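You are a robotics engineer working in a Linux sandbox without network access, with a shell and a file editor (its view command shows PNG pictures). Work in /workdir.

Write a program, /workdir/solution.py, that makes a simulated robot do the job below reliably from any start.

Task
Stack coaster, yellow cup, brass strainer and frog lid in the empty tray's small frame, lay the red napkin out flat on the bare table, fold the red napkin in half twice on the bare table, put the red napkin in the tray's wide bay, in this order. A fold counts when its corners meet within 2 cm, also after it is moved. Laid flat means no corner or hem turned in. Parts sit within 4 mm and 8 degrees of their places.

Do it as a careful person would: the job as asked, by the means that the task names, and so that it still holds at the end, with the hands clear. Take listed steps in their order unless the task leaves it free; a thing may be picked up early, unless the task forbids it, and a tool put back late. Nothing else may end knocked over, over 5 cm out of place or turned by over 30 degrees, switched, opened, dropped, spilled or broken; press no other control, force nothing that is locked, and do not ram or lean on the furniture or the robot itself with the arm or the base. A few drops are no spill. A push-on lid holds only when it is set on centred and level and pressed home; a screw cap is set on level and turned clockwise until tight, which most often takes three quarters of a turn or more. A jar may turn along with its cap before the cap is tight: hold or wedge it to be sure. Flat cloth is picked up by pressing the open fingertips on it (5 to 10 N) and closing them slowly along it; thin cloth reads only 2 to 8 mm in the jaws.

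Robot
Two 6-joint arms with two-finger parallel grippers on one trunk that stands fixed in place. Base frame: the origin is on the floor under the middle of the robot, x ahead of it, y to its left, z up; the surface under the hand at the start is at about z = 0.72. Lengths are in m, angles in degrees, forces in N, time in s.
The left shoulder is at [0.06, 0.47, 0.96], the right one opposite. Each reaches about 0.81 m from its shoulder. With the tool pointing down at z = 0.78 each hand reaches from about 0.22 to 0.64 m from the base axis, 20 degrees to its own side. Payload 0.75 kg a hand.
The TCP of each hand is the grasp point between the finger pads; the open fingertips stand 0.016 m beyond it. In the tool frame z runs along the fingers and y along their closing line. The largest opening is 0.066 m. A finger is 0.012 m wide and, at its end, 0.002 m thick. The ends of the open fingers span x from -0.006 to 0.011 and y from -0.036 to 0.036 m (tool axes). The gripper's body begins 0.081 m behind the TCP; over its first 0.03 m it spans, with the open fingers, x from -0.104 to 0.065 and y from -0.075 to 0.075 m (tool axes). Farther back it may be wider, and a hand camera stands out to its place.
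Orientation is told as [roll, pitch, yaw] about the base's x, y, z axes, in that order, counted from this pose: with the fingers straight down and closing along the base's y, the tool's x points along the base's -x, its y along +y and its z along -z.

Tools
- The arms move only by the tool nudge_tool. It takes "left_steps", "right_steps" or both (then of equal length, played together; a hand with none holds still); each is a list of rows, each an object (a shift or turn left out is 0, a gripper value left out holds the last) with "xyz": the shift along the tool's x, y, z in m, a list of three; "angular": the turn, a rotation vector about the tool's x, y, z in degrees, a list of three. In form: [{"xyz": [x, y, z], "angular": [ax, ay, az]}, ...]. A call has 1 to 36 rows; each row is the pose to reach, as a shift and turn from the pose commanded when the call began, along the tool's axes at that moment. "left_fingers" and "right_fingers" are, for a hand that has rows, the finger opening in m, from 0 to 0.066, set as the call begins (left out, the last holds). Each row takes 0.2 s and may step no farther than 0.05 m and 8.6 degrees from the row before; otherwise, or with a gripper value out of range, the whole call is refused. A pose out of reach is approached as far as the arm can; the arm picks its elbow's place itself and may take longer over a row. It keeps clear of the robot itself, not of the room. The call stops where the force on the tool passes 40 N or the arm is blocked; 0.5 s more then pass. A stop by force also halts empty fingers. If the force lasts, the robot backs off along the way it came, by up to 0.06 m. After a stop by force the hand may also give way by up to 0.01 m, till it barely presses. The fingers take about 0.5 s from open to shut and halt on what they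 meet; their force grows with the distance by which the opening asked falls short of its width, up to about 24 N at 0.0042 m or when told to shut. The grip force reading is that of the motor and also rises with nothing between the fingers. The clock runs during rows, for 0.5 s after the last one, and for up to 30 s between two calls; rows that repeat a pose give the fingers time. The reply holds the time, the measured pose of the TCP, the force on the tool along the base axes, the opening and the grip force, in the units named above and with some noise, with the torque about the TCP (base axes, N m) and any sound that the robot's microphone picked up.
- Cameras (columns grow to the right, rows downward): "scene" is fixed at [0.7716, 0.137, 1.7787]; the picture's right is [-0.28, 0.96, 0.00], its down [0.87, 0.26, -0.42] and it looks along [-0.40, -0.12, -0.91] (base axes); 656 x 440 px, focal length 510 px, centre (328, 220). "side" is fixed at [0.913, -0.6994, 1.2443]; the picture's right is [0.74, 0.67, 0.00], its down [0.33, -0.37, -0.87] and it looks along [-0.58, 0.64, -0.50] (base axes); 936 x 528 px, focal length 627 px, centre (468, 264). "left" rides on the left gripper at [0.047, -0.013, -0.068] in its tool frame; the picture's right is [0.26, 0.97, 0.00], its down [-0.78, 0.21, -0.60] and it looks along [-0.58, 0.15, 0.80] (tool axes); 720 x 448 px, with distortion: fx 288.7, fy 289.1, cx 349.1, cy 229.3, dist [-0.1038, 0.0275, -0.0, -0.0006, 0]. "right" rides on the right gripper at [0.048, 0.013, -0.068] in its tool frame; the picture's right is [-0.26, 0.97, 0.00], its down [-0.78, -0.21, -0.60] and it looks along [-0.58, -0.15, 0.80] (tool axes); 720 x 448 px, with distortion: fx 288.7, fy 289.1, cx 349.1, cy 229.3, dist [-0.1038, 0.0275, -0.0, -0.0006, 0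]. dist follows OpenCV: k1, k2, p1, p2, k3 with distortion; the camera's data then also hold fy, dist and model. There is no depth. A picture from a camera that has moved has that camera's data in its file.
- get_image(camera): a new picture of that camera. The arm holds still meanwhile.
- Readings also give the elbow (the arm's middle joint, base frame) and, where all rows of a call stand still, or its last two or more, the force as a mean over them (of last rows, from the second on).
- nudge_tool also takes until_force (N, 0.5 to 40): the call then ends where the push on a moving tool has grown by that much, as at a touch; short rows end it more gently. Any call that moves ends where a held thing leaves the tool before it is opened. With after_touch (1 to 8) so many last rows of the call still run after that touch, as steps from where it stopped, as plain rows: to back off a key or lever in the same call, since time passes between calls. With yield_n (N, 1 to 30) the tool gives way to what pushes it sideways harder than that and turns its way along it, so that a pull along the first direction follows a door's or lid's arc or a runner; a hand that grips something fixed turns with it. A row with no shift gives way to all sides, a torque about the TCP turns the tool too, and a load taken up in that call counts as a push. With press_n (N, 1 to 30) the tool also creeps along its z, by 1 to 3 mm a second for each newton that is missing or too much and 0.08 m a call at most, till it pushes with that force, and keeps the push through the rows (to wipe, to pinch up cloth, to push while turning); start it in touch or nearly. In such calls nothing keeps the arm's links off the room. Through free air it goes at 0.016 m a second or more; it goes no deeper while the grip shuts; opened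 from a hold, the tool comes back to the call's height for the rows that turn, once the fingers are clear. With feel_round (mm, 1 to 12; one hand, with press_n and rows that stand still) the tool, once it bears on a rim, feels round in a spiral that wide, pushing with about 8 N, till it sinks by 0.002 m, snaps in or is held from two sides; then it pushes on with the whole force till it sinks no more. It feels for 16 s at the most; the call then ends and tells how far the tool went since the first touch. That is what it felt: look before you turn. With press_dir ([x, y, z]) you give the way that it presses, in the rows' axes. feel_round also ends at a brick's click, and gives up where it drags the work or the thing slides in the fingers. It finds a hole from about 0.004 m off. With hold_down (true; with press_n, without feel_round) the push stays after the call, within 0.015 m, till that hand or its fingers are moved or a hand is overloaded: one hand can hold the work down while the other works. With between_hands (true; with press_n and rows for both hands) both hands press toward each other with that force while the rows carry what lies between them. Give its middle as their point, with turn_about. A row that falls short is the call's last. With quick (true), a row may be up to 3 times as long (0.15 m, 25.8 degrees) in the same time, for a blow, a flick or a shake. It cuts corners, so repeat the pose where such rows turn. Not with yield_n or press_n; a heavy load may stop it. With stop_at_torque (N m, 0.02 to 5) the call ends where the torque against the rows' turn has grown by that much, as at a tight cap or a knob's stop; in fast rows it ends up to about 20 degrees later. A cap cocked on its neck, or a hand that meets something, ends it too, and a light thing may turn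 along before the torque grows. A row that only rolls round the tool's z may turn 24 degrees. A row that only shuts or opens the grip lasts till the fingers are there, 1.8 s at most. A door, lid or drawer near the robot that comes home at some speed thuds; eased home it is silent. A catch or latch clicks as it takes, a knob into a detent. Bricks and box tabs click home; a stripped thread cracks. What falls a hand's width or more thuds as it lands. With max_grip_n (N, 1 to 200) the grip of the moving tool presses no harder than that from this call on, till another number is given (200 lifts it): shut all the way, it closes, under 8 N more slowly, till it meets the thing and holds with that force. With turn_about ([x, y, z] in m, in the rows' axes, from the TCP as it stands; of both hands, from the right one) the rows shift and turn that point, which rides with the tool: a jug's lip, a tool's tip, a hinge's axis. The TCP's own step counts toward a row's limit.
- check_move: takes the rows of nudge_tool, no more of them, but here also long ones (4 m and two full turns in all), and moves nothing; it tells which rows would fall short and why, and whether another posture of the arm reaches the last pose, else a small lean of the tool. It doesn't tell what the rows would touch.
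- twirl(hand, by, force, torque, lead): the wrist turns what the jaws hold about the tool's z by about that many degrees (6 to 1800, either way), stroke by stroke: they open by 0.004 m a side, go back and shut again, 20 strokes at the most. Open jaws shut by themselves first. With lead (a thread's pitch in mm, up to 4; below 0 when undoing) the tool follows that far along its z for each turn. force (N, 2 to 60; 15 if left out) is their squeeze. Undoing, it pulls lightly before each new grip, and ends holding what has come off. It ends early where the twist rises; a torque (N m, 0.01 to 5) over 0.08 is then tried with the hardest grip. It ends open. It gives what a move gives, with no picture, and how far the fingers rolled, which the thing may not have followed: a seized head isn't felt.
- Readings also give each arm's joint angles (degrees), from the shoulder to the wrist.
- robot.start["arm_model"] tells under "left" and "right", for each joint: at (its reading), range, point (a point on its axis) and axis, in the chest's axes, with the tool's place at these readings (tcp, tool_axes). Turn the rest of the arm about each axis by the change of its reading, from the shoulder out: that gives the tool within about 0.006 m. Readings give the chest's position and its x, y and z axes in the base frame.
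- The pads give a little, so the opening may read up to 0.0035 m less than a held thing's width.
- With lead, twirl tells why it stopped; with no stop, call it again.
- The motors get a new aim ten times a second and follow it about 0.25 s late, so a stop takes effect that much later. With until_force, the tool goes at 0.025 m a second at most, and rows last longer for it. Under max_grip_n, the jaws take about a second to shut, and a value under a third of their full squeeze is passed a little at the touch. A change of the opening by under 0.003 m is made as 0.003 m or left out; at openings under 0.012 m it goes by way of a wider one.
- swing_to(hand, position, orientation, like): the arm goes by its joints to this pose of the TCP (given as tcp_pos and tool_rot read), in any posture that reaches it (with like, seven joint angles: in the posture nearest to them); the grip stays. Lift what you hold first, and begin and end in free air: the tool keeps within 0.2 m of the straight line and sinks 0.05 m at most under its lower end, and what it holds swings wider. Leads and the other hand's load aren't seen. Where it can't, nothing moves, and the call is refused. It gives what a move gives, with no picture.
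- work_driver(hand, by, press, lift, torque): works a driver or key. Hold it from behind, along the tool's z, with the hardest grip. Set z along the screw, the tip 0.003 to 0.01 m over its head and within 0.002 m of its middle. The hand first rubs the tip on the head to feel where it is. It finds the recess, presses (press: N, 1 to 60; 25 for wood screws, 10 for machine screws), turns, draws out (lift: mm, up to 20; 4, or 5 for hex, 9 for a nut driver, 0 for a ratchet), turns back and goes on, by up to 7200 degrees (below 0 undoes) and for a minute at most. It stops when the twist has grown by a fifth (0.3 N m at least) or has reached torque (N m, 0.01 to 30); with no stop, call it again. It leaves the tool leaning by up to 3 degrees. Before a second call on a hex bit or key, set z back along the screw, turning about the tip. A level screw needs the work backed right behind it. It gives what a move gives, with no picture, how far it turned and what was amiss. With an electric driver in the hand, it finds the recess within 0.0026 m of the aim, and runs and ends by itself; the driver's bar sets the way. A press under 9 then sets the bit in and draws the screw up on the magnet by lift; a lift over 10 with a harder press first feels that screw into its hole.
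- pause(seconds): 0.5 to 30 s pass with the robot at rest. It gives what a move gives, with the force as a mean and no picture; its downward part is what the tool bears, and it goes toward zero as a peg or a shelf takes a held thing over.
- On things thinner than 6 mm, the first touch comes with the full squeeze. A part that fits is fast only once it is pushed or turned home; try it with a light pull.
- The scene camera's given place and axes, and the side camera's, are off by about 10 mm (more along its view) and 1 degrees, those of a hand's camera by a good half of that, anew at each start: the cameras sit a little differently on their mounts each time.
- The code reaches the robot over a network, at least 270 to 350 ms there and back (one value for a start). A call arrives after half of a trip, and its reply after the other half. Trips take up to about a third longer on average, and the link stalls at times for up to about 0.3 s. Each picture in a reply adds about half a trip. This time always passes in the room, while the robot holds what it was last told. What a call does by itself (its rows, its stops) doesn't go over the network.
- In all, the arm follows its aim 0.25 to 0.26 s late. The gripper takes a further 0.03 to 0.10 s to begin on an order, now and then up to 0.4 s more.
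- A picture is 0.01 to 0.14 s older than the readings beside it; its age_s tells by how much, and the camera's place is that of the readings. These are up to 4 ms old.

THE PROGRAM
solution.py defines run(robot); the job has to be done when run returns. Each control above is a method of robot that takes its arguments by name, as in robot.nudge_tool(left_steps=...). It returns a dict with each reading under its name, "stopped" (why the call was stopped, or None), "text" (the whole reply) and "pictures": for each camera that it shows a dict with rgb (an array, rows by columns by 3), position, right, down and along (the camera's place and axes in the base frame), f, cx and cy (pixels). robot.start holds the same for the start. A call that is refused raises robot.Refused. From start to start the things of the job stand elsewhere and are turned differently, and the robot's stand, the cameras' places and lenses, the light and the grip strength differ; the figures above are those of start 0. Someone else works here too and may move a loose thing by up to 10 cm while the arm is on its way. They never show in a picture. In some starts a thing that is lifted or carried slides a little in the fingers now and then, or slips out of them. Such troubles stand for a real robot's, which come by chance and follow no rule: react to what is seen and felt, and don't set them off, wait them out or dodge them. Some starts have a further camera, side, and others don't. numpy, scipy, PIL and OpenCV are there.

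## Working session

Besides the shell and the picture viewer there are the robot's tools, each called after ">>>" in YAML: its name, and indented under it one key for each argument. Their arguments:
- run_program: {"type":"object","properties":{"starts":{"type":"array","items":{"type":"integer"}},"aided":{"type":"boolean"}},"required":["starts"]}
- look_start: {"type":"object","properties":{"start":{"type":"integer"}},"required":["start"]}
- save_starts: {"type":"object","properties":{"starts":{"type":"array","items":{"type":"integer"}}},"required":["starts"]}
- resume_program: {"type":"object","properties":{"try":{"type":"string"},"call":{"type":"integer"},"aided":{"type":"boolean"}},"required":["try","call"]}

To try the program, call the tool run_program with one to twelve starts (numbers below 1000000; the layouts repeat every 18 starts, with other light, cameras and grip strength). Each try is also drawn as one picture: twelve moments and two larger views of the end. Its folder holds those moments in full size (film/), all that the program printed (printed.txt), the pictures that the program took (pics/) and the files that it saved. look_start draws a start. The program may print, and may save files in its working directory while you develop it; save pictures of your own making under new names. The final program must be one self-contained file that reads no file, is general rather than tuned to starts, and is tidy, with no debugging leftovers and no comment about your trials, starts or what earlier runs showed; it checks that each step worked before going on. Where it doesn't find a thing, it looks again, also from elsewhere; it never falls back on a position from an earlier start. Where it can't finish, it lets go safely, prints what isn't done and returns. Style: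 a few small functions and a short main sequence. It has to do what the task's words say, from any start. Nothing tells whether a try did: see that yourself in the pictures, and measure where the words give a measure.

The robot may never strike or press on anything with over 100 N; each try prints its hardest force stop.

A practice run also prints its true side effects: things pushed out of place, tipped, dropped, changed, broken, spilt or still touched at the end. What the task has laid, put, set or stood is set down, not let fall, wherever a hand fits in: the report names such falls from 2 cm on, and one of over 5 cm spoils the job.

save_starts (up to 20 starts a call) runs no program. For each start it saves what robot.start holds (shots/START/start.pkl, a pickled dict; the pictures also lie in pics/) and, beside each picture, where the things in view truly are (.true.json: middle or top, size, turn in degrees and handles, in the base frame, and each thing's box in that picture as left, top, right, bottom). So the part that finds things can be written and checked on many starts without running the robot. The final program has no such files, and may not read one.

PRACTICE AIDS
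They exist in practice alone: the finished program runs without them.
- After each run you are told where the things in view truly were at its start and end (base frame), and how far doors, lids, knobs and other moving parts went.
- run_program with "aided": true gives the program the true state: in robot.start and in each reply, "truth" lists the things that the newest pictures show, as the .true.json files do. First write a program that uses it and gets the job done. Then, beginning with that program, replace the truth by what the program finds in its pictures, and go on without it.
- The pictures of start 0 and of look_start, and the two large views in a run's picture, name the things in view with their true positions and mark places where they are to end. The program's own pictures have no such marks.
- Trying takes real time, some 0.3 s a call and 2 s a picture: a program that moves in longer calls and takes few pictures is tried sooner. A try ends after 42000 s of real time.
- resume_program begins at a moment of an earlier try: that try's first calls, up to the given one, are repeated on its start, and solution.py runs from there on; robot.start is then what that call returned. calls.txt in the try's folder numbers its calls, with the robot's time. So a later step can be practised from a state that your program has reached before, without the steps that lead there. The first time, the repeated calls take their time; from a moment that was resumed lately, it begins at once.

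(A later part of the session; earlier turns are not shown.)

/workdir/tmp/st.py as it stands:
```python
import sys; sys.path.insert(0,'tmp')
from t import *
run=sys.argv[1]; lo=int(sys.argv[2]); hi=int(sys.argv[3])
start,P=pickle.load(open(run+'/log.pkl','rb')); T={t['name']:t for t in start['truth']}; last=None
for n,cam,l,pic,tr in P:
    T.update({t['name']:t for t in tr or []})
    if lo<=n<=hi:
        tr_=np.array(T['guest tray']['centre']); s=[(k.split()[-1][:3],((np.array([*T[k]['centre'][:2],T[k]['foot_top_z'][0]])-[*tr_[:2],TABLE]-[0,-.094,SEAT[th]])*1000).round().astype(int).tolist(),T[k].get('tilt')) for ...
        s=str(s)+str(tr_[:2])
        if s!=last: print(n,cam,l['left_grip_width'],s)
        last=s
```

```bash
cd /workdir && cat dev/st.py dev/pt.py; sed -n 1,200p dev/x34.py; cat tmp/k2.py; cat tmp/dry.py
```

```text
# ---- states and cloth logging
def skey(r): return f"/workdir/states/{r['t']:.1f}_{r['left_joint angles'][0]:.0f}_{r['right_joint angles'][1]:.0f}.pkl"
def save(rig,tag,**extra):
    R=SPY[0]; rig.stay(rig.arms); M=(*rig.arms,rig.stand)
    pickle.dump(dict(err=[a.error for a in M],poses=[th.pose for th in THINGS],boxes=rig.room.boxes,edge=rig.room.edge,woods=[a.wood for a in M],model=R.start['arm_model'],n=R.n,tag=tag,extra=extra,floor=[a.floor for a in rig.arms],play=[a.play for a in rig.arms],sent=[a.sent for a in rig.arms]),open(skey(R.last),'wb'))
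    log('RES state',tag,R.n)
def begin(robot,force=None):
    R=Spy(robot); SPY.append(R)
    if R.start['t']<1: return R,Rig(R),None,{}
    import glob
    key=lambda f:np.array([float(x) for x in f.split('/')[-1][:-4].split('_')])
    fs=sorted(glob.glob('/workdir/states/*.pkl'),key=lambda f:np.abs(key(f)-key(skey(R.start))).sum())
    if force: fs=glob.glob(f'/workdir/states/{force}*.pkl')
    log('state file',fs[0],skey(R.start))
    S=pickle.load(open(fs[0],'rb')); R.start=dict(R.start); R.start['arm_model']=S['model']; rig=Rig(R); R.n=S['n']
    for a,e,w in zip((*rig.arms,rig.stand),S['err'],S['woods']): a.error,a.wood=e,w
    for th,p in zip(THINGS,S['poses']): th.put(p)
    for a,p,s in zip(rig.arms,S.get('play',[]),S.get('sent',[])):
        if not force: a.play,a.sent=p,s
    for a,f in zip(rig.arms,S.get('floor',[])): a.floor=f
    rig.room.boxes,rig.room.edge=S['boxes'],S['edge']
    return R,rig,S['tag'],S['extra']
HAS={}
def tc(pic=True):
    """true corners in the model's frame"""
    R=SPY[0]
    if pic:
        if HAS.get('side',True):
            try: R.get_image(camera='side')
            except Exception: HAS['side']=False; R.n-=0
        if not HAS.get('side',True): R.get_image(camera='scene')
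    if 'red napkin' not in R.T: return np.zeros((4,3))
    g=(TRAY.place-tfoot(TRAY))*[1,1,0]
    return np.array(R.T['red napkin']['own_corners'])+np.nan_to_num(g)
def tn(): t=SPY[0].T.get('red napkin',{}); return t.get('lies_open'),t.get('top_z')
def sloc(st,v): v=np.asarray(v); return mm([v@st.along,v@st.across,v[2]])
def nearest(c,p): return int(np.argmin(norm((c-p)[:,:2])))
def wide(c): return int(max(norm(a-b) for a in c for b in c)*1000)
TOPS=[]
def top(view,mid,h=.003,r=.16):
    x,y=np.meshgrid(np.arange(r,-r,-r/150),np.arange(r,-r,-r/150),indexing='ij'); pts=np.dstack([x+mid[0],y+mid[1],0*x+TABLE+h])
    im=sample(view.rgb,view.project(pts)).copy(); TOPS.append(im); cv2.imwrite(f'top{len(TOPS):02d}.png',im[...,::-1])
def pointing(tip,h,slope,roll): return hand_pose(tip,h,90-slope)@frame(turn(UP*np.radians(roll)))
def shovel(low,h,slope,roll,w=OPEN):
    return pointing(np.array(low)+(toward(h)*np.sin(np.radians(slope))+UP*np.cos(np.radians(slope)))*(w/2+.002),h,slope,roll)
def lowtip(a): return min([apply(a.pose,[0,s*(a.width/2+.002),0]) for s in (1,-1)],key=lambda q:q[2])
def inhand(a,p): return mm((p-a.tip)@a.pose[:3,:3])
def jj(a): return np.degrees(a.joints[3:]).round().astype(int).tolist()
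def scoop(R,rig,a,edge,h,slope,roll,Q,idx):
    """edge: point on the hem where the finger goes in"""
    F=lambda d,z,w=OPEN:{a:shovel(edge+toward(h)*d+UP*z,h,slope,roll,w)}; back=Q.get('back',.012); c0=tc(False); z=Q.get('zc',-.002)
    rel=lambda:((lowtip(a)-edge)@level([0,0,0],h)[:3,:3]*1000).round(1).tolist(); L=[]
    rig.move(F(-back,.03),speed=.06); rig.move(F(-back,.012),speed=.04); rig.move(F(-back,z),speed=.02,free=False); L.append(rel())
    for d in Q.get('ds',(.008,.024)):
        rig.move(F(d,z),speed=Q.get('speed',.03),free=False); R.get_image(camera=a.side); L.append((rel(),mm((tc(False)-c0)[idx])))
    rig.stay([a],grip=0,max_grip_n=200); c=tc(); log('RES scoop',a.side[0],*L); log('RES   w',a.width,'tip',loc(a.tip-edge,h),'moved',mm((c-c0)[idx]),'in',[inhand(a,p) for p in c[idx]],jj(a))
def pleat_goals(rig,pts,w,lean=10):
    goals={}
    for a,(p,u) in pts.items():
        y=radial(a,p,heading(u)+90)
        goals[a]=cheapest(rig,a,[(abs(l-lean)+2*abs(t),edge_pose(p,y+t,l)) for l in range(-40,51,5) for t in range(-30,31,5)],w+.008)
    log('RES goals',[show(g) for g in goals.values()]); return goals
def pleat(rig,goals,w,force=8):
    rig.travel(lifted(goals,.04),over=.1,grip=w,max_grip_n=200)
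    for a in goals: land(rig,a,goals[a],force)
    for n in np.arange(w-.008,.01,-.0119): bear_down(rig,{a:(goals[a][:3,3]-a.tip)*.8 for a in goals},force,n)
    rig.stay(list(goals),grip=0)
def f1(R,rig,Q):
    c=tc(); o=HAS['o1']; L,Rr=rig.arms; near={L:o[0],Rr:o[2]}; far={L:o[1],Rr:o[3]}; S={L:1,Rr:-1}; N=[o[0],o[2]]; F=[o[1],o[3]]
    U={a:unit((c[near[a]]-c[far[a]])*[1,1,0]) for a in S}; IN={a:np.cross(UP,U[a])*S[a] for a in S}; pts={}
    for a,k in zip(S,Q.get('rd',(0,45))):
        u,v={0:(U[a],IN[a]),90:(IN[a],U[a]),45:(unit(U[a]+IN[a]),0*UP)}[k]
        pts[a]=(at_height(c[far[a]]+u*(Q.get('er',.028) if k!=45 else Q.get('ed',.034))+v*.01,.002),u)
    w=Q.get('wr',.04); pleat(rig,pleat_goals(rig,pts,w),w); c1=tc(); log('RES ridge',[a.width for a in S],mm((c1-c)[F]))
    rig.move(lifted(now(S),.006),speed=.04,free=False); rig.stay(rig.arms,grip=.03); rig.steer(lifted(now(S),.05),give=FREE,speed=.08)
    c1=tc(); log('RES  left',mm((c1-c)[F])); c=c1
    w,e=Q.get('w',.036),Q.get('e',.025); goals=pleat_goals(rig,{a:(at_height(c[near[a]]-U[a]*e+IN[a]*.012,.002),U[a]) for a in S},w)
    pleat(rig,goals,w); c1=tc(); log('RES held',[a.width for a in S],mm((c1-c)[N]),[mm(c1[near[a]]-a.tip) for a in S],mm([norm(L.tip-Rr.tip),norm(c[N[0]]-c[N[1]])]))
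    if not has_cloth(*rig.arms): raise Trouble('no cloth')
    half=norm(L.tip-Rr.tip)/2+Q.get('pull',.004); xh=Q.get('xh',.33); yc=Q.get('yc',.03)
    H=lambda s,z,y=yc:{a:hand_pose(at_height([xh+s,y+S[a]*half],z),-90*S[a],10) for a in S}
    y0=(L.tip+Rr.tip)[1]/2; s0=L.tip[0]-xh
    rig.steer(lifted(now(S),.03),give=RIDGE,speed=.08)
    rig.steer(H(s0+.03,.12,y0),H(s0+.02,.2),H(-.08,.27),give=RIDGE,speed=.12); c=tc(); log('RES hang',mm(c[F]-at_height([xh,yc],0)),[mm(c[near[a]]-a.tip) for a in S])
    rig.steer(*[H(*p) for p in Q.get('p2',[(-.075,.225),(-.03,.205),(.05,.17),(.13,.12),(.2,.07)])],give=RIDGE,speed=.09); c=tc(); log('RES far',mm(c[F]-at_height([xh,yc],0)))
    rig.steer(*[H(*p) for p in Q.get('p3',[(.17,.06),(.125,.07)])],give=RIDGE,speed=.07); cB=c=tc(); R.get_image(camera='scene'); R.get_image(camera='left'); R.get_image(camera='right'); log('RES back',mm(c[F]-at_height([xh,yc],0)),[mm(c[near[a]]-a.tip) for a in S])
    v=unit((c[F[0]]-c[F[1]])*[1,1,0]); u=np.cross(v,UP); mid=at_height(c[F].mean(0),0); s1=Q.get('s1',.04)
    G=lambda s,z:{a:hand_pose(mid+u*s+v*S[a]*half+UP*z,heading(u)-90*S[a],10) for a in S}
    rig.steer(G(s1+.04,.06),G(s1+.012,.04),give=RIDGE,speed=.06); rig.steer(G(s1,Q.get('z1',.02)),give=RIDGE,speed=.03)
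    c=tc(); E=lambda c:[mm(c[near[a]]-c[far[a]]) for a in S]; log('RES down',E(c),'B moved',mm((c-cB)[F]),[mm(a.tip-g[:3,3]) for a,g in G(s1,Q.get('z1',.02)).items()]); R.get_image(camera='left')
    rig.stay(rig.arms,grip=Q.get('open',.05)); c=tc(); log('RES open',E(c))
    rig.steer(lifted(now(S),.07),give=FREE,speed=.06); R.get_image(camera='left'); R.get_image(camera='right'); ol=overview(rig); c=tc(); log('RES F1',E(c),'Bz',mm(c[F,2]-TABLE),'B moved',mm((c-cB)[F]),tn()); top(rig.look(),ol.middle); save(rig,'c1',o1=o)
def run(robot):
    Q=popq(); R,rig,tag,X=begin(robot); HAS.update(rig=rig,o1=X.get('o1'))
    try:
        for f in Q.get('do','f1').split(): globals()[f](R,rig,Q)
    except Trouble as e: log('RES Trouble',e); tc()
    except Exception: log('RES Error',traceback.format_exc()[-600:])
    dump(R)
import sys; sys.path.insert(0,'tmp')
from k1 import *
def pointing(tip,h,inc,roll):
    """roll 0: motor side on top (camera below)"""
    return hand_pose(tip,h,90-inc)@frame(turn(UP*np.radians(roll)))
r=rig(0); arm=r.left
for r0,r1 in ((-90,90),(90,270)):
  for h1,i1 in ((-90,55),(-70,60),(-45,70),(0,70),(-90,80)):
    print(r0,r1,h1,i1)
    out=[]
    for s in np.linspace(0,1,7):
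        p=at_height([.42+.125*np.cos(np.pi*s),.115],.02+.11*np.sin(np.pi*s))
        P=pointing(p,-100+(h1+100)*s,40+(i1-40)*s,r0+(r1-r0)*s); out.append(arm.posture(P[None])[2][0].round().astype(int).tolist())
    print('  ',out)
P=pointing([.5,0,.8],-90,40,-90); print(P[:3,:3]); print(pointing([.5,0,.8],-90,40,0)[:3,:3])
import sys,os; sys.path.insert(0,'tmp')
from lib import *
class Dry(Rig):
    def __init__(s,n):
        Rig.__init__(s,Fake(startof(n))); T=truth(n); s.reset()
        for k,th in NAMES.items():
            th.put(level([*T[k]['centre'][:2],TABLE],wrap(T[k]['yaw']+90,90 if th is DISH else 180)))
        mark(s.room,TRAY,DISH); s.room.edge=TRAY.place[0]-.128; s.room.put('crate',at_height(TRAY.place+[.344,.231,0],.155),[.203,.203,.158])
    def reset(s): s.j4=s.j6=s.miss=s.worst=0; s.j5=99
    def stat(s):
        r=f"{s.j4:.0f}/{s.j5:.0f}/{s.j6:.0f}"+(f" MISS{s.miss*1000:.0f}" if s.miss>.002 else '')+(f" S{s.worst*1000:.0f}" if s.worst>.003 else ''); s.reset(); return r
    def ease(s,*a,**k):
        e,w=Rig.ease(s,*a,**k); s.worst=max(s.worst,w)
        if w>.003 and not k.get('alone') and os.environ.get('V'):
            for i,g in enumerate(e):
                G={**now(s.arms),**g}; P={x:p[None] for x,p in G.items()}; W={x:x.width for x in G}; t=s.room.strain(P,W)[0]
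                if t.max()>.003:
                    nb=len(Room.RADII); names=['span','near','bend','roll','wedge']+['table']*(nb-6)+[f'{b}{j}' for b in s.room.boxes for j in range(nb)]
                    names=[x.side[0]+':'+n for x in G for n in names]+[f'arms{j}' for j in range(nb)]
                    print('   ',i,len(e),[(names[j],round(t[j]*1000)) for j in np.argsort(-t)[:3]],[(p[:3,3].round(3).tolist(),round(heading(p[:3,1])-90),round(np.degrees(np.arccos(-p[2,2]))),round(heading(p[:3,2]))) for p in G.values()])
        return e,w
    def move(s,*st,speed=.14,grip=None,**k):
        for g in fill([now(st[0]),*st],.02,4):
            for a,p in g.items():
                a.joints,m=a.solve(p,a.joints); d=np.degrees(a.joints); s.miss=max(s.miss,m); s.j4=max(s.j4,abs(d[3])); s.j5=min(s.j5,d[4]); s.j6=max(s.j6,abs(d[5]))
                if grip is not None: a.width=max(grip,.003)
        return True
    def stay(s,arms,rows=1,grip=None,**k):
        for a in arms:
            if grip is not None: a.width=.053 if k.get('max_grip_n')==22 else max(grip,.003)
    def look(s,arm=None): return None
def still_there(*a): return True
def in_hand(*a): pass
if __name__=='__main__':
  import lib; lib.still_there=still_there; lib.in_hand=in_hand
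  for n in map(int,sys.argv[1:] or range(18)):
    r=Dry(n); o=[]
    try:
        park(r); tour(r); o.append('tour '+r.stat()); mark(r.room,*PARTS)
        for p in PARTS:
            del r.room.boxes[p.name]; c,*plan=plan_grip(r,p,p.pose,seat(p))
            if c>=NO_WAY: o.append(p.name[:3]+' NOWAY'); p.put(seat(p))
            else: shift(r,p,seat(p),*plan); o.append(f"{p.name[:3]} {plan[0].side[0]}{plan[1]},{plan[2]:.0f},{plan[3]:.0f} "+r.stat())
            mark(r.room,p)
        park(r); r.reset()
        class O: middle=DISH.place
        lib.overview=lambda *a:O; draw_out(r,lay_site(r.room)); o.append('draw '+r.stat()+str(r.right.tip[:2].round(2)))
    except Trouble as e: o.append(str(e)+r.stat())
    print(n,' | '.join(o))
```

```bash
cd /workdir && grep -n "def m2a" -A45 dev/x7.py | cut -c1-260; cat tmp/k1.py | cut -c1-260; cat dev/x32.py | cut -c1-260
```

```text
40:def m2a(R,rig,tilt=35,deep=.009,along=.02,wM=.03,bite=.024,drag=.055,leanD=30,**k):
41-    L,A=rig.arms; c=nap(R); D=c[3]*[1,1,0]; psi=heading(c[0]-c[3]); u=toward(psi); n=toward(psi+90); M=D-n*.135
42-    P=lambda d,z:rolled(A,at_height(M+u*along+n*d,FLOOR['right']+z),psi+90,tilt,wM,1)
43-    G={L:spose(L,D,psi-45,leanD,bite)}
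44-    rig.steer(up(now(rig.arms),.06),give=FREE); rig.steer({A:hand_pose(at_height(M-n*.04,.13),psi+90,10)},give=FREE)
45-    rig.steer({L:up(G,.07)[L],A:P(-.02,.06)},grip=wM,give=FREE); M=findM(R,A,D,psi)
46-    rig.steer({A:P(-.012,.02)},{A:P(-.012,.001)},speed=.06,give=FIX); rig.settle({A:P(-.012,.001)},tries=1)
47-    rig.move({A:P(deep,.001)},speed=.04); rig.stay([A],1,0); R.get_image(camera='right'); log('RES pinch',A.width)
48-    dsweep(R,rig,G,.064); c=nap(R,'left'); log('RES tips T,B in hand',loc(c[2]-L.tip,psi),loc(c[3]-L.tip,psi),'tips',loc(L.tip-D,psi),loc(A.tip-D,psi))
49-    S=now(rig.arms); rig.steer(up(S,.025),{a:shifted(g,UP*.09-u*drag) for a,g in S.items()},speed=.08,free=False)
50-    c=nap(R,'side'); log('RES m2a',R.n,'free',c[0],c[1],'held',loc(c[2]-L.tip,psi),loc(c[3]-L.tip,psi),'tips',loc(L.tip-c[0],psi),loc(A.tip-c[0],psi))
51-def m2b(R,rig,psi=15,zrel=.022,short=.03,latL=-.012,span_=.10,pitch=30,op=.03,yawD=90,wipe=0,arc=((.19,.105,.2),(.135,.108,.5),(.095,.098,.7),(.062,.076,.87),(.04,.048,1)),**k):
52-    L,A=rig.arms; c=nap(R); T=(c[0]+c[1])/2*[1,1,0]; u=toward(psi); n=toward(psi+90)
53-    def P(s,z,f=1):
54-        return {L:hand_pose(at_height(T-u*s+n*latL,z),psi-45+yawD*f,30-(30+pitch)*f),
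55-                A:tilted(at_height(T-u*(s+.006)+n*(latL-span_),z+FLOOR['right']),psi+180-180*f,psi+90,35+15*np.sin(np.pi*f))}
56-    rig.steer(*[P(*a) for a in arc[:2]],speed=.08,free=False); nap(R,'side')
57-    rig.steer(*[P(*a) for a in arc[2:]],speed=.08,free=False); c2=nap(R,'side'); log('RES free moved',loc(c2[0]-c[0],psi)); T=(c2[0]+c2[1])/2*[1,1,0]
58-    rig.steer(P(short,zrel),speed=.04,free=False)
59-    c=nap(R,'side'); E=lambda c:[loc(c[i]-at_height(T,0),psi) for i in range(4)]; log('RES held',R.n,E(c),[show(a.pose) for a in rig.arms])
60-    rig.stay([A],1,.03); rig.steer({A:shifted(A.pose,-n*.025+UP*.025)},{A:hand_pose(at_height(T-n*.25-u*.1,.14),psi,0)},speed=.1,give=FREE); c=nap(R,'side'); log('RES M open',E(c))
61-    rig.stay([L],1,op); c=nap(R,'side'); log('RES open',E(c))
62-    rig.steer({L:shifted(L.pose,toward(psi+45)*.025+UP*.01)},speed=.06)
63-    rig.steer(up(now([L]),.06),speed=.08); c=nap(R,'left','side'); log('RES f2',R.n,E(c),spread4(c)[0])
64-def pat(R,rig,psi=15,inn=.012,**k):
65-    L,A=rig.arms; c=nap(R); T=c[3]*[1,1,0]-toward(psi+45)*inn; G=rig.ease([{L:hand_pose(at_height(T,.012),psi+45,0)}],HELD,0)[0][0]
66-    rig.steer(up(G,.04),grip=0.012); rig.move(G,speed=.05,free=False); rig.press(L,4,4); z=L.tip[2]; rig.steer(up(G,.07)); c=nap(R,'left','side'); log('RES pat',R.n,z,spread4(c))
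67-def ca(R,rig,psi=15,bite=.022,leanC=0,**k):
68-    L,A=rig.arms; c=nap(R); T=c.mean(0)*[1,1,0]; d=toward(psi+45); T=T+d*(max((c-T)@d)-.002)
69-    G=rig.ease([{L:hand_pose(at_height(T-d*bite,FLOOR['left']),psi+45,leanC)}],LEVEL,.064)[0][0]; log('RES pose',show(G[L]))
70-    dsweep(R,rig,G,.064); c=nap(R,'left'); log('RES in hand',[loc(p-L.tip,psi+45) for p in c])
71-    g=L.pose; rig.steer({L:shifted(g,UP*.04)},{L:shifted(g,UP*.13-d*.03)},{L:shifted(g,UP*.22-d*.07)},free=False); c=nap(R,'side'); log('RES hang',R.n,spread4(c)[0],L.width)
72-def cb(R,rig,zrel=.015,op=.04,**k):
73-    L,A=rig.arms; B=np.array([.385,.364,0]); d=toward(-45); P=lambda s,z,le=15:{L:hand_pose(at_height(B+d*(s-.095),z+.006),-45,le)}
74-    rig.steer({L:shifted(L.pose,UP*.09)},P(.06,.31),P(-.03,.22,0),free=False); nap(R,'side')
75-    rig.steer(P(-.02,.17,0),P(.02,.145),P(.08,.115),P(.135,.055,25),speed=.1,free=False); nap(R,'side'); rig.steer(P(.165,zrel,25),speed=.05,free=False); c=nap(R,'side'); log('RES held',spread4(c),show(L.pose))
76-    rig.stay([L],1,op); rig.steer(up(now([L]),.06),speed=.08); rig.steer(P(0,.15,0)); c=nap(R,'left','side'); log('RES bay',R.n,spread4(c),mm(c.mean(0)-B),R.T['red napkin'])
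77-def run(robot):
78-    R,rig=devrig(robot); q=popq()
79-    for s in q['do'].split(): globals()[s](R,rig,**q)
import sys; sys.path.insert(0,'tmp')
from dry import *
def tilted(tip,yaw,to,tilt): return frame(turn(-toward(to+90)*np.radians(tilt))@hand_pose(tip,yaw)[:3,:3],tip)
def rolled(low,h,inc,w,cam):
    t=90-inc; v=toward(h)*np.cos(np.radians(t))+UP*np.sin(np.radians(t))
    return tilted(np.array(low)+v*(w/2+.002),h+90*cam,h,t)
def names(r):
    nb=len(Room.RADII); return ['span','near','bend','roll','wedge']+['table']*(nb-6)+[f'{b}{j}' for b in r.room.boxes for j in range(nb)]
def rig(n):
    r=Dry(n); r.room.put('stack',TRAY.place+[0,-.094,.06],[.028,.028,.06]); return r
if __name__=='__main__':
  for n in range(18):
    r=rig(n); N=names(r); x0=max(r.room.edge+.02,float(sys.argv[1])); lo,hi=lane(r.room,x0,.14); best=None
    for yc in np.arange(lo,hi+.001,.01):
        res=[]
        for arm,s in zip(r.arms,(1,-1)):
            opts=[(a,inc,cam) for a in range(-45,46,5) for inc in (40,) for cam in (1,-1)]
            P=[np.array([rolled(at_height([x0+.27-.018,yc+s*.135],0)+toward(-90*s-a*s)*d,-90*s-a*s,inc,OPEN,cam) for a,inc,cam in opts]) for d in (-.012,.02)]
            ov=np.maximum(*[r.room.arm_strain(arm,p,OPEN)[1] for p in P]); ov[:,5:5+len(Room.RADII)-6]=-1; ov[:,3]=-1
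            c=np.maximum(ov.max(1),-.003)+np.array([abs(o[0]-10) for o in opts])/2e4; k=c.argmin()
            res.append((c[k],opts[k],round(ov[k].max()*1000),N[ov[k].argmax()],arm.posture(P[0][k:k+1])[2].round()[0]))
        m=max(x[0] for x in res)
        if best is None or m<best[0]: best=(m,round(yc,3),[x[1:] for x in res])
    print(n,round(x0,3),np.round([lo,hi],3),*best[1:])
def ruck(R,rig,pts,Q,idx):
    """pts: arm -> (point, along hem)"""
    w=Q.get('w',.04); goals={}
    for a,(p,u) in pts.items():
        y=radial(a,p,heading(u)+90)
        goals[a]=cheapest(rig,a,[(abs(l-15)+2*abs(t),edge_pose(p,y+t,l)) for l in range(-40,51,5) for t in range(-30,31,5)],w+.008)
    log('RES ruck',[show(g) for g in goals.values()]); c0=tc(False)
    rig.travel(lifted(goals,.04),over=.1,grip=w,max_grip_n=200)
    for a in goals: land(rig,a,goals[a],8)
    for n in np.arange(w-.008,Q.get('w1',0)+.01,-.0119): bear_down(rig,{a:(goals[a][:3,3]-a.tip)*.8 for a in goals},8,n)
    rig.stay(list(goals),grip=Q.get('w1',0)); c=tc(); log('RES  shut',[a.width for a in goals],mm((c-c0)[idx]))
    rig.stay(list(goals),grip=Q.get('wo',.015)); rig.steer(lifted(now(list(goals)),.05),give=FREE,speed=.08)
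    c=tc(); log('RES  left',mm((c-c0)[idx]),tn())
def run(robot):
    Q=popq(); R,rig,tag,X=begin(robot); HAS.update(rig=rig,o1=X.get('o1'))
    try:
        c=c0=tc(); o=HAS['o1']; near={rig.left:o[0],rig.right:o[2]}; far={rig.left:o[1],rig.right:o[3]}; S={rig.left:1,rig.right:-1}
        log('RES corners',mm(c[o]-[0,0,TABLE]))
        e=Q.get('e',.028); slope=Q.get('slope',40); G={}; H={}; U={a:unit((c[near[a]]-c[far[a]])*[1,1,0]) for a in S}; IN={a:np.cross(UP,U[a])*S[a] for a in S}
        ruck(R,rig,{a:(at_height(c[far[a]]+U[a]*e+IN[a]*Q.get('inset',.01),.002),U[a]) for a in S},Q,[o[1],o[3]])
        c1=tc(False)
        for a,s in S.items():
            G[a]=at_height(c[far[a]]+U[a]*(e+Q.get('de',.0025)),0); H[a]=wrap(heading(U[a])+s*(90-Q.get('a',5)))
        rig.travel({a:shovel(G[a]-toward(H[a])*.012+UP*.05,H[a],slope,-90*S[a]) for a in S},over=.14,grip=OPEN)
        tc()
        for a in S: R.get_image(camera=a.side)
        for a in S: scoop(R,rig,a,G[a],H[a],slope,-90*S[a],Q,[far[a]])
        if not has_cloth(*rig.arms): raise Trouble('no cloth')
        c=tc(False); way=[]; p0={a:a.tip for a in S}; p1={}
        for a in S:
            v=(c[far[a]]-a.tip)@a.pose[:3,:3]; p1[a]=at_height(c[near[a]],Q.get('z',.008))-U[a]*(abs(v[0])+Q.get('short',0))+IN[a]*abs(v[2])
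        for k,(s,z) in enumerate(Q.get('path',[(.12,.05),(.3,.09),(.5,.115),(.68,.108),(.83,.085),(.94,.052),(.99,.025),(1,0)])):
            t=min(1,(k+1)/7)
            way.append({a:pointing(at_height(p0[a]+(p1[a]-p0[a])*s,max(z*Q.get('zk',.9),p1[a][2]-TABLE)),H[a]+(-S[a]*Q.get('h1',85)-H[a])*t,slope+(Q.get('s1',75)-slope)*t,(-90+180*t)*S[a]) for a in S})
        rig.steer(*way[:3],speed=.07); c=tc(); log('RES mid',[jj(a) for a in S],mm((c-c0)[[o[0],o[2]]]),[inhand(a,c[far[a]]) for a in S])
        rig.steer(*way[3:-1],speed=.07); c=tc(); log('RES low',[jj(a) for a in S],mm((c-c0)[[o[0],o[2]]]),[show(a.pose) for a in S])
        rig.steer(way[-1],speed=.03); c=tc(); log('RES down',[mm(a.tip-p1[a]) for a in S],[mm(c[far[a]]-c[near[a]]) for a in S],[inhand(a,c[far[a]]) for a in S]); R.get_image(camera='left')
        rig.stay(rig.arms,grip=Q.get('open',.02)); c=tc(); log('RES open',[mm(c[far[a]]-c[near[a]]) for a in S])
        rig.steer({a:shifted(a.pose,UP*.04+[0,S[a]*Q.get('out',.015),0]) for a in S},speed=.04); rig.steer(lifted(now(rig.arms),.05),give=FREE)
        ol=overview(rig); c=tc(); log('RES F1',[mm(c[far[a]]-c[near[a]]) for a in S],'B',mm((c-c0)[[o[0],o[2]]]),tn()); top(rig.look(),ol.middle); save(rig,'t1',o1=o)
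    except Trouble as e: log('RES Trouble',e); tc()
    except Exception: log('RES Error',traceback.format_exc()[-600:])
    dump(R)
```

```bash
cd /workdir && cat src/g_lay.py; diff bak/src_166/g_lay.py src/g_lay.py | head -120; cat tmp/lib.py | head -40
```

```text
# ---------------------------------------------------------------- laying the napkin out
# Corners that trail over the table come to lie flat. So the hands lay the napkin down toward the robot
# by its near corners; where those are not to be had, they first lay it down the other way round.

# Stations of a held hem on its way down: distance from the end, height, and lean of the hands.
LAY = [(.34, .245, 55), (.205, .21, 35), (.125, .16, 20), (.055, .08, 10), (.012, .025, 10)]


def lane(room, x, half):
    """The lowest and highest y along which a thing of this half width can be drawn over bare table toward x."""
    free = [y for y in np.arange(DISH.place[1], TRAY.place[1], .005)
            if room.bare([at_height([x + ahead, y], 0) for ahead in np.arange(0, SIDE, .02)], 0.005)]
    if len(free) * .005 < SIDE:
        raise Trouble("there is no room on the table for the napkin")
    half = min(half, (free[-1] - free[0]) / 2)
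    return free[0] + half, free[-1] - half


def lay_site(room):
    """Where the middle of the flat napkin's near hem is to lie."""
    x = max(room.edge + .03, .29)
    return at_height([x, np.clip(0, *lane(room, x, SIDE / 2 + .05))], 0)


def cheapest(rig, arm, options, width):
    """Of these poses, each with a cost, the best one that the arm can take. Or None."""
    over = rig.room.arm_strain(arm, np.array([pose for _, pose in options]), width)[1].max(1)
    best = np.argmin([cost for cost, _ in options] + 1e4 * np.maximum(over + .008, 0))
    return options[best][1] if over[best] < .003 else None


def pinch_wad(rig, arm, goal):
    """Presses the open fingertips on the cloth below them and shuts them."""
    rig.lower({arm: goal}, hover=.035, within=.002)
    rig.press(arm, 6, 3)
    rig.press(arm, 6, 1, grip=0)
    return arm.width > .0006


def draw_out(rig, outline, site):
    """Draws the napkin low out of the dish and away from the robot, so that two corners trail flat behind."""
    arm, yaw = rig.right, DISH.yaw + 90
    wad = at_height(outline.middle + toward(yaw - 10) * .043, .008)
    goal = cheapest(rig, arm, [(abs(turn_) + lean, hand_pose(wad, yaw + turn_, lean))
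                               for turn_ in range(-70, 71, 10) for lean in range(0, 41, 5)], .06)
    if goal is None:
        raise Trouble("cannot reach the napkin in the dish")
    rig.travel({arm: shifted(goal, UP * .07)}, grip=.06, max_grip_n=12)
    if still_there(DISH, rig.look(arm)) and pinch_wad(rig, arm, goal):
        far = min(site[0] + .17, .52)
        reach = arm.shoulder[1] + np.sqrt(.69 ** 2 - (far - arm.shoulder[0]) ** 2)
        y = min(TRAY.place[1] - .225, reach, max(DISH.place[1] + .31, site[0] - .31))
        start, bend, end = arm.tip, at_height([site[0] + .075, y], .065), at_height([far, y], .05)
        turned_by = heading(arm.pose[:3, 1]) - 90 - yaw
        way = [(at_height(start, .07), yaw), (at_height(.6 * start + .4 * bend, .08), 95), (bend - [0, .04, 0], 88),
               (bend + [.025, -.01, 0], 70), (end, 50), (at_height(end, .015), 50)]
        rig.steer(*[{arm: hand_pose(tip, heading_ + turned_by, 10)} for tip, heading_ in way], speed=0.1, free=False)
    let_go(rig, [arm])


def far_grips(rig, outline, site):
    """Pinches near the napkin's two far corners, or one pinch where both hands do not fit or reach."""
    goals = {}
    for arm, side in sorted(zip(rig.arms, (1, -1)), key=lambda hand: -hand[1] * site[1]):
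        goal = cheapest(rig, arm, [(lean / 2 - 1000 * point @ toward(55 * side),
                                    hand_pose(at_height(point, .003), heading(point - arm.shoulder) * .8, lean))
                                   for point in [outline.middle, *outline.inner] for lean in (0, 15, 30)], .04)
        if goal is not None and rig.ease([{**goals, arm: goal}], (0, 0, 0, 0), .04)[1] < .003:
            goals[arm] = goal
    if not goals:
        raise Trouble("cannot reach the napkin")
    return goals


def shake_out(rig, outline, site):
    """Lifts the napkin by the top layer of its far side, and lays it down away from the robot."""
    goals = far_grips(rig, outline, site)
    rig.travel(lifted(goals, .06), grip=.04, max_grip_n=200)
    held = [arm for arm, goal in goals.items() if pinch_wad(rig, arm, goal)]
    if len(held) == len(goals):
        half = norm(held[0].tip - held[-1].tip) / 2
        way = [{arm: hand_pose(site + [SIDE - back, half * side, height], -30 * side, 10)
                for arm, side in zip(rig.arms, (1, -1)) if arm in held} for back, height, _ in [(.34, .32, 0), *LAY]]
        rig.steer(lifted(now(held), .05), speed=0.08)
        rig.steer(lifted(now(held), .2), way[0], give=(0.003, 15, 20, 15), free=False)
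        rig.steer(*way[1:], give=(0.003, 15, 20, 15), speed=0.1, free=False)
    let_go(rig, list(goals))


def near_hem(rig, outline):
    """Two neighbouring corners on the near or right side that the left and the right hand can take. Or None."""
    tips = outline.tips(widest=112)
    pairs = [(left, right) for left, right in zip(tips, tips[1:] + tips[:1])
             if -140 < heading(right[0] - left[0]) < -10 and .12 < norm(right[0] - left[0]) < .3
             and rig.room.bare([left[0], right[0]], .012)
             and all(stance(rig, arm, *tip)[0] < NO_WAY for arm, tip in zip(rig.arms, (left, right)))]
    return max(pairs, key=lambda pair: pair[1][0] @ toward(-98), default=None)


def take_in_turn(rig, first, other):
    """Pinches a corner with the right hand, pulls a hem straight by it, and pinches the hem's other end."""
    left, right = rig.arms
    if not pinch_corners(rig, {right: first}):
        return False
    way = heading(right.tip - other[0]) - P.get('swing', 0)
    goal = at_height(other[0] + toward(way) * max(norm(right.tip - other[0]), .235), P.get('lift', .05))
    rig.steer(lifted(now([right]), .035), {right: hand_pose(goal, way + 135, 10)}, speed=0.08)
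    other = Outline(rig.look(), other[0], .16).tip_near(other[0], .1)
    return bool(other) and pinch_corners(rig, {left: (other[0], heading(right.tip - other[0]) + 45)}) and has_cloth(right)


def spread(rig, site):
    """Lifts the napkin by the two held corners and lays it down from its far hem to the site."""
    far = min(LAY[0][0], .67 - site[0])
    rig.steer(lifted(now(rig.arms), .04), speed=0.08)
    rig.steer(hem(rig, site, .08, .15, 10), hem(rig, site, .2, .31, 35), hem(rig, site, far + .005, .30, 55),
              give=(0.003, 15, 20, 15), free=False)
    rig.steer(*[hem(rig, site, min(ahead, far), height, lean) for ahead, height, lean in LAY],
              give=(0.002, 15, 20, 15), speed=0.1, free=False)
    rig.steer(hem(rig, site, .002, .006, 10), speed=0.06, free=False)


def trails_flat(rig, site):
    """Whether the napkin lies stretched out beyond the hands, with both far corners sharp."""
    outline = Outline(rig.look(), site + [SIDE / 2, 0, 0], .22)
    far = [outline.tip_near(site + [.25, side * SIDE / 2, 0], .05, span=16, widest=115) for side in (1, -1)]
    return all(far) and norm(far[0][0] - far[1][0]) > .25 and all(
        norm(tip - arm.tip) > .236 for (tip, _), arm in zip(far, rig.arms))


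def lies_flat(outline, site):
    """Whether the napkin lies flat at the site, with each of its corners sharp."""
    corners = outline.corners()
    sides, diagonals = (norm(corners - np.roll(corners, step, 0)) for step in (1, 2))
    return (all(outline.tip_near(corner, .008, span=16, widest=115) for corner in corners) and outline.area > .064
            and sides.min() > .24 and diagonals.min() > .355 and norm(corners[:2].mean(0) - site) < .05)


def lay_out(rig):
    """Lays the napkin out flat on the bare table."""
    tries = 0
    for attempt in range(10):
        outline, site = overview(rig), lay_site(rig.room)
        if lies_flat(outline, site):
            return
        pair = tries < 2 and near_hem(rig, outline)
        if norm((outline.middle - DISH.place)[:2]) < .06:
            draw_out(rig, overview(rig, .02), site)
        elif pair:
            for _ in range(3 * take_in_turn(rig, *pair[::-1])):
                spread(rig, site)
                if not has_cloth(*rig.arms) or trails_flat(rig, site):
                    break
            let_go(rig, rig.arms)
        else:
            shake_out(rig, outline, site)
        tries = tries + 1 if pair else 0
    raise Trouble("the napkin does not lie flat")
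3a4,9
> # Corners that trail over the table come to lie flat. So the hands lay the napkin down toward the robot
> # by its near corners; where those are not to be had, they first lay it down the other way round.
> 
> # Stations of a held hem on its way down: distance from the end, height, and lean of the hands.
> LAY = [(.34, .245, 55), (.205, .21, 35), (.125, .16, 20), (.055, .08, 10), (.012, .025, 10)]
> 
21,28c27,35
< def take_wad(rig, arm, wad, yaw):
<     """Pinches a wad of the heaped napkin lightly, at about this heading."""
<     options = [(abs(turn_) + lean, hand_pose(wad, yaw + turn_, lean)) for turn_ in range(-70, 71, 10) for lean in range(0, 41, 5)]
<     over = rig.room.arm_strain(arm, np.array([pose for _, pose in options]), .06)[1].max(1)
<     goal = options[np.argmin([cost for cost, _ in options] + 1e4 * np.maximum(over + .008, 0))][1]
<     rig.travel({arm: shifted(goal, UP * .07)}, grip=.06, max_grip_n=12)
<     if rig.room.top_near(wad, 0) > TABLE and not still_there(DISH, rig.look(arm)):
<         return False
---
> def cheapest(rig, arm, options, width):
>     """Of these poses, each with a cost, the best one that the arm can take. Or None."""
>     over = rig.room.arm_strain(arm, np.array([pose for _, pose in options]), width)[1].max(1)
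>     best = np.argmin([cost for cost, _ in options] + 1e4 * np.maximum(over + .008, 0))
>     return options[best][1] if over[best] < .003 else None
> 
> 
> def pinch_wad(rig, arm, goal):
>     """Presses the open fingertips on the cloth below them and shuts them."""
32c39
<     return arm.width > .002
---
>     return arm.width > .0006
35c42
< def draw_out(rig, site):
---
> def draw_out(rig, outline, site):
38c45,51
<     if take_wad(rig, arm, at_height(overview(rig, .02).middle + toward(yaw - 10) * .043, .008), yaw):
---
>     wad = at_height(outline.middle + toward(yaw - 10) * .043, .008)
>     goal = cheapest(rig, arm, [(abs(turn_) + lean, hand_pose(wad, yaw + turn_, lean))
>                                for turn_ in range(-70, 71, 10) for lean in range(0, 41, 5)], .06)
>     if goal is None:
>         raise Trouble("cannot reach the napkin in the dish")
>     rig.travel({arm: shifted(goal, UP * .07)}, grip=.06, max_grip_n=12)
>     if still_there(DISH, rig.look(arm)) and pinch_wad(rig, arm, goal):
50,56c63,99
< def flat_corners(outline):
<     """The napkin's corners if it lies flat, with each of them sharp; else None."""
<     corners = outline.corners()
<     sides, diagonals = (norm(corners - np.roll(corners, step, 0)) for step in (1, 2))
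<     sharp = all(outline.tip_near(corner, .008, span=16, widest=115) for corner in corners)
<     return corners if sharp and sides.min() > .24 and diagonals.min() > .355 and outline.area > .064 else None
< 
---
> def far_grips(rig, outline, site):
>     """Pinches near the napkin's two far corners, or one pinch where both hands do not fit or reach."""
>     goals = {}
>     for arm, side in sorted(zip(rig.arms, (1, -1)), key=lambda hand: -hand[1] * site[1]):
>         goal = cheapest(rig, arm, [(lean / 2 - 1000 * point @ toward(55 * side),
>                                     hand_pose(at_height(point, .003), heading(point - arm.shoulder) * .8, lean))
>                                    for point in [outline.middle, *outline.inner] for lean in (0, 15, 30)], .04)
>         if goal is not None and rig.ease([{**goals, arm: goal}], (0, 0, 0, 0), .04)[1] < .003:
>             goals[arm] = goal
>     if not goals:
>         raise Trouble("cannot reach the napkin")
>     return goals
> 
> 
> def shake_out(rig, outline, site):
>     """Lifts the napkin by the top layer of its far side, and lays it down away from the robot."""
>     goals = far_grips(rig, outline, site)
>     rig.travel(lifted(goals, .06), grip=.04, max_grip_n=200)
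>     held = [arm for arm, goal in goals.items() if pinch_wad(rig, arm, goal)]
>     if len(held) == len(goals):
>         half = norm(held[0].tip - held[-1].tip) / 2
>         way = [{arm: hand_pose(site + [SIDE - back, half * side, height], -30 * side, 10)
>                 for arm, side in zip(rig.arms, (1, -1)) if arm in held} for back, height, _ in [(.34, .32, 0), *LAY]]
>         rig.steer(lifted(now(held), .05), speed=0.08)
>         rig.steer(lifted(now(held), .2), way[0], give=(0.003, 15, 20, 15), free=False)
>         rig.steer(*way[1:], give=(0.003, 15, 20, 15), speed=0.1, free=False)
>     let_go(rig, list(goals))
> 
> 
> def near_hem(rig, outline):
>     """Two neighbouring corners on the near or right side that the left and the right hand can take. Or None."""
>     tips = outline.tips(widest=112)
>     pairs = [(left, right) for left, right in zip(tips, tips[1:] + tips[:1])
>              if -140 < heading(right[0] - left[0]) < -10 and .12 < norm(right[0] - left[0]) < .3
>              and rig.room.bare([left[0], right[0]], .012)
>              and all(stance(rig, arm, *tip)[0] < NO_WAY for arm, tip in zip(rig.arms, (left, right)))]
>     return max(pairs, key=lambda pair: pair[1][0] @ toward(-98), default=None)
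58,61d100
< def right_corner(rig, outline):
<     """The corner for the right hand: on the bare table, in its reach and farthest to the near right. Or None."""
<     tips = [tip for tip in outline.tips(widest=110) if rig.room.bare([tip[0]], .012) and stance(rig, rig.right, *tip)[0] < NO_WAY]
<     return max(tips, key=lambda tip: tip[0] @ toward(-98), default=None)
63,65c102,103
< 
< def take_in_turn(rig, outline, corner):
<     """Pinches the right corner, pulls the near hem straight by it, and pinches the corner at the hem's other end."""
---
> def take_in_turn(rig, first, other):
>     """Pinches a corner with the right hand, pulls a hem straight by it, and pinches the hem's other end."""
67,68c105
<     other = outline.rim[np.argmax(outline.rim @ toward(heading(corner[0] - outline.middle) - 85))]
<     if not pinch_corners(rig, {right: corner}):
---
>     if not pinch_corners(rig, {right: first}):
70,75c107,111
<     way = min(heading(right.tip - other), -55)
<     goal = at_height(other + toward(way) * max(norm(right.tip - other), .25), .025)
<     goal[2] += rig.room.top_near(goal, .05) - TABLE
<     rig.steer(lifted(now([right]), goal[2] - right.tip[2]), {right: hand_pose(goal, way + 135, 10)}, speed=0.08)
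<     corner = Outline(rig.look(), other, .12).tip_near(other, .06)
<     return bool(corner) and pinch_corners(rig, {left: (corner[0], heading(right.tip - corner[0]) + 45)}) and has_cloth(right)
---
>     way = heading(right.tip - other[0]) - P.get('swing', 0)
>     goal = at_height(other[0] + toward(way) * max(norm(right.tip - other[0]), .235), P.get('lift', .05))
>     rig.steer(lifted(now([right]), .035), {right: hand_pose(goal, way + 135, 10)}, speed=0.08)
>     other = Outline(rig.look(), other[0], .16).tip_near(other[0], .1)
>     return bool(other) and pinch_corners(rig, {left: (other[0], heading(right.tip - other[0]) + 45)}) and has_cloth(right)
import sys; sys.path.insert(0,"/workdir/tmp")
import pickle,sys,json,glob,time
for f in sorted(glob.glob('/workdir/src/*.py')): exec(compile(open(f).read(),f,'exec'))
np.set_printoptions(precision=3,suppress=True,linewidth=200)
def truth(n):
    T={}
    for f in glob.glob(f'/workdir/shots/{n}/pics/*.true.json'):
        for t in json.load(open(f))['things']: T[t['name']]=t
    if 'guest tray' not in T: b=T["tray's wide bay"]['top']; T['guest tray']=dict(centre=[b[0],b[1]-.044,.728],yaw=-90.,foot_top_z=[.72,.736])
    return T
def startof(n): return pickle.load(open(f'/workdir/shots/{n}/start.pkl','rb'))
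def furnish_true(room,T):
    t=np.array(T['guest tray']['centre']); d=T['bamboo dish']
    room.put('tray',t,[.095,.14,.008]); room.put('stack',[t[0],t[1]-.0915,.775],[.026,.026,.055])
    room.put('dish',d['centre'],[.086,.086,.011],d['yaw']); room.put('crate',[t[0]+.115+.2,t[1]+.04+.2,.875],[.2,.2,.155])
NAMES={'guest tray':TRAY,'bamboo dish':DISH,'wooden coaster':COASTER,'yellow guest cup':CUP,'brass strainer':STRAINER,'frog lid':LID}
def tpose(t):
    return level([*t['centre'][:2],t['foot_top_z'][0] if 'foot_top_z' in t else TABLE],t['yaw']+90)
def draw(view,things,im=None,s=1):
    im=cv2.resize(view.rgb[...,::-1].copy(),None,fx=s,fy=s,interpolation=cv2.INTER_CUBIC) if im is None else im
    for th in things:
        p=view.project(apply(th.pose,th.hull))
        if np.abs(p).max()<3000: cv2.polylines(im,[cv2.convexHull(((p+.5)*s*16-8).astype(np.int32))],True,(0,255,0),1,cv2.LINE_AA,4)
    return im
from mont import mont
from PIL import Image
class Fake:
    def __init__(s,start): s.start=start
def loadrun(run):
    start,P=pickle.load(open(run+'/log.pkl','rb')); rig=Rig(Fake(start)); V=[]; T={t['name']:t for t in start.get('truth',[])}
    F=sorted([f for f in glob.glob(run+'/pics/*.png') if '/000_' not in f],key=lambda f:int(f.split('/')[-1].split('_')[0]))[-len(P):]
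    for (n,cam,last,pic,tr),f in zip(P,F):
        for a in rig.arms: a.note(last)
        T.update({t['name']:t for t in tr or []})
        m=rig.stand if cam=='scene' else getattr(rig,cam,None)
        if m is None: continue
        v=View({**pic,'rgb':np.array(Image.open(f).convert('RGB'))},m,[a for a in rig.arms if a is not m]); v.n=n; v.f=f; v.T=dict(T); V.append(v)
    return rig,V,T
def loadcal(run,state):
    """views with the calibration of a saved state; each view keeps both hands' poses"""
```

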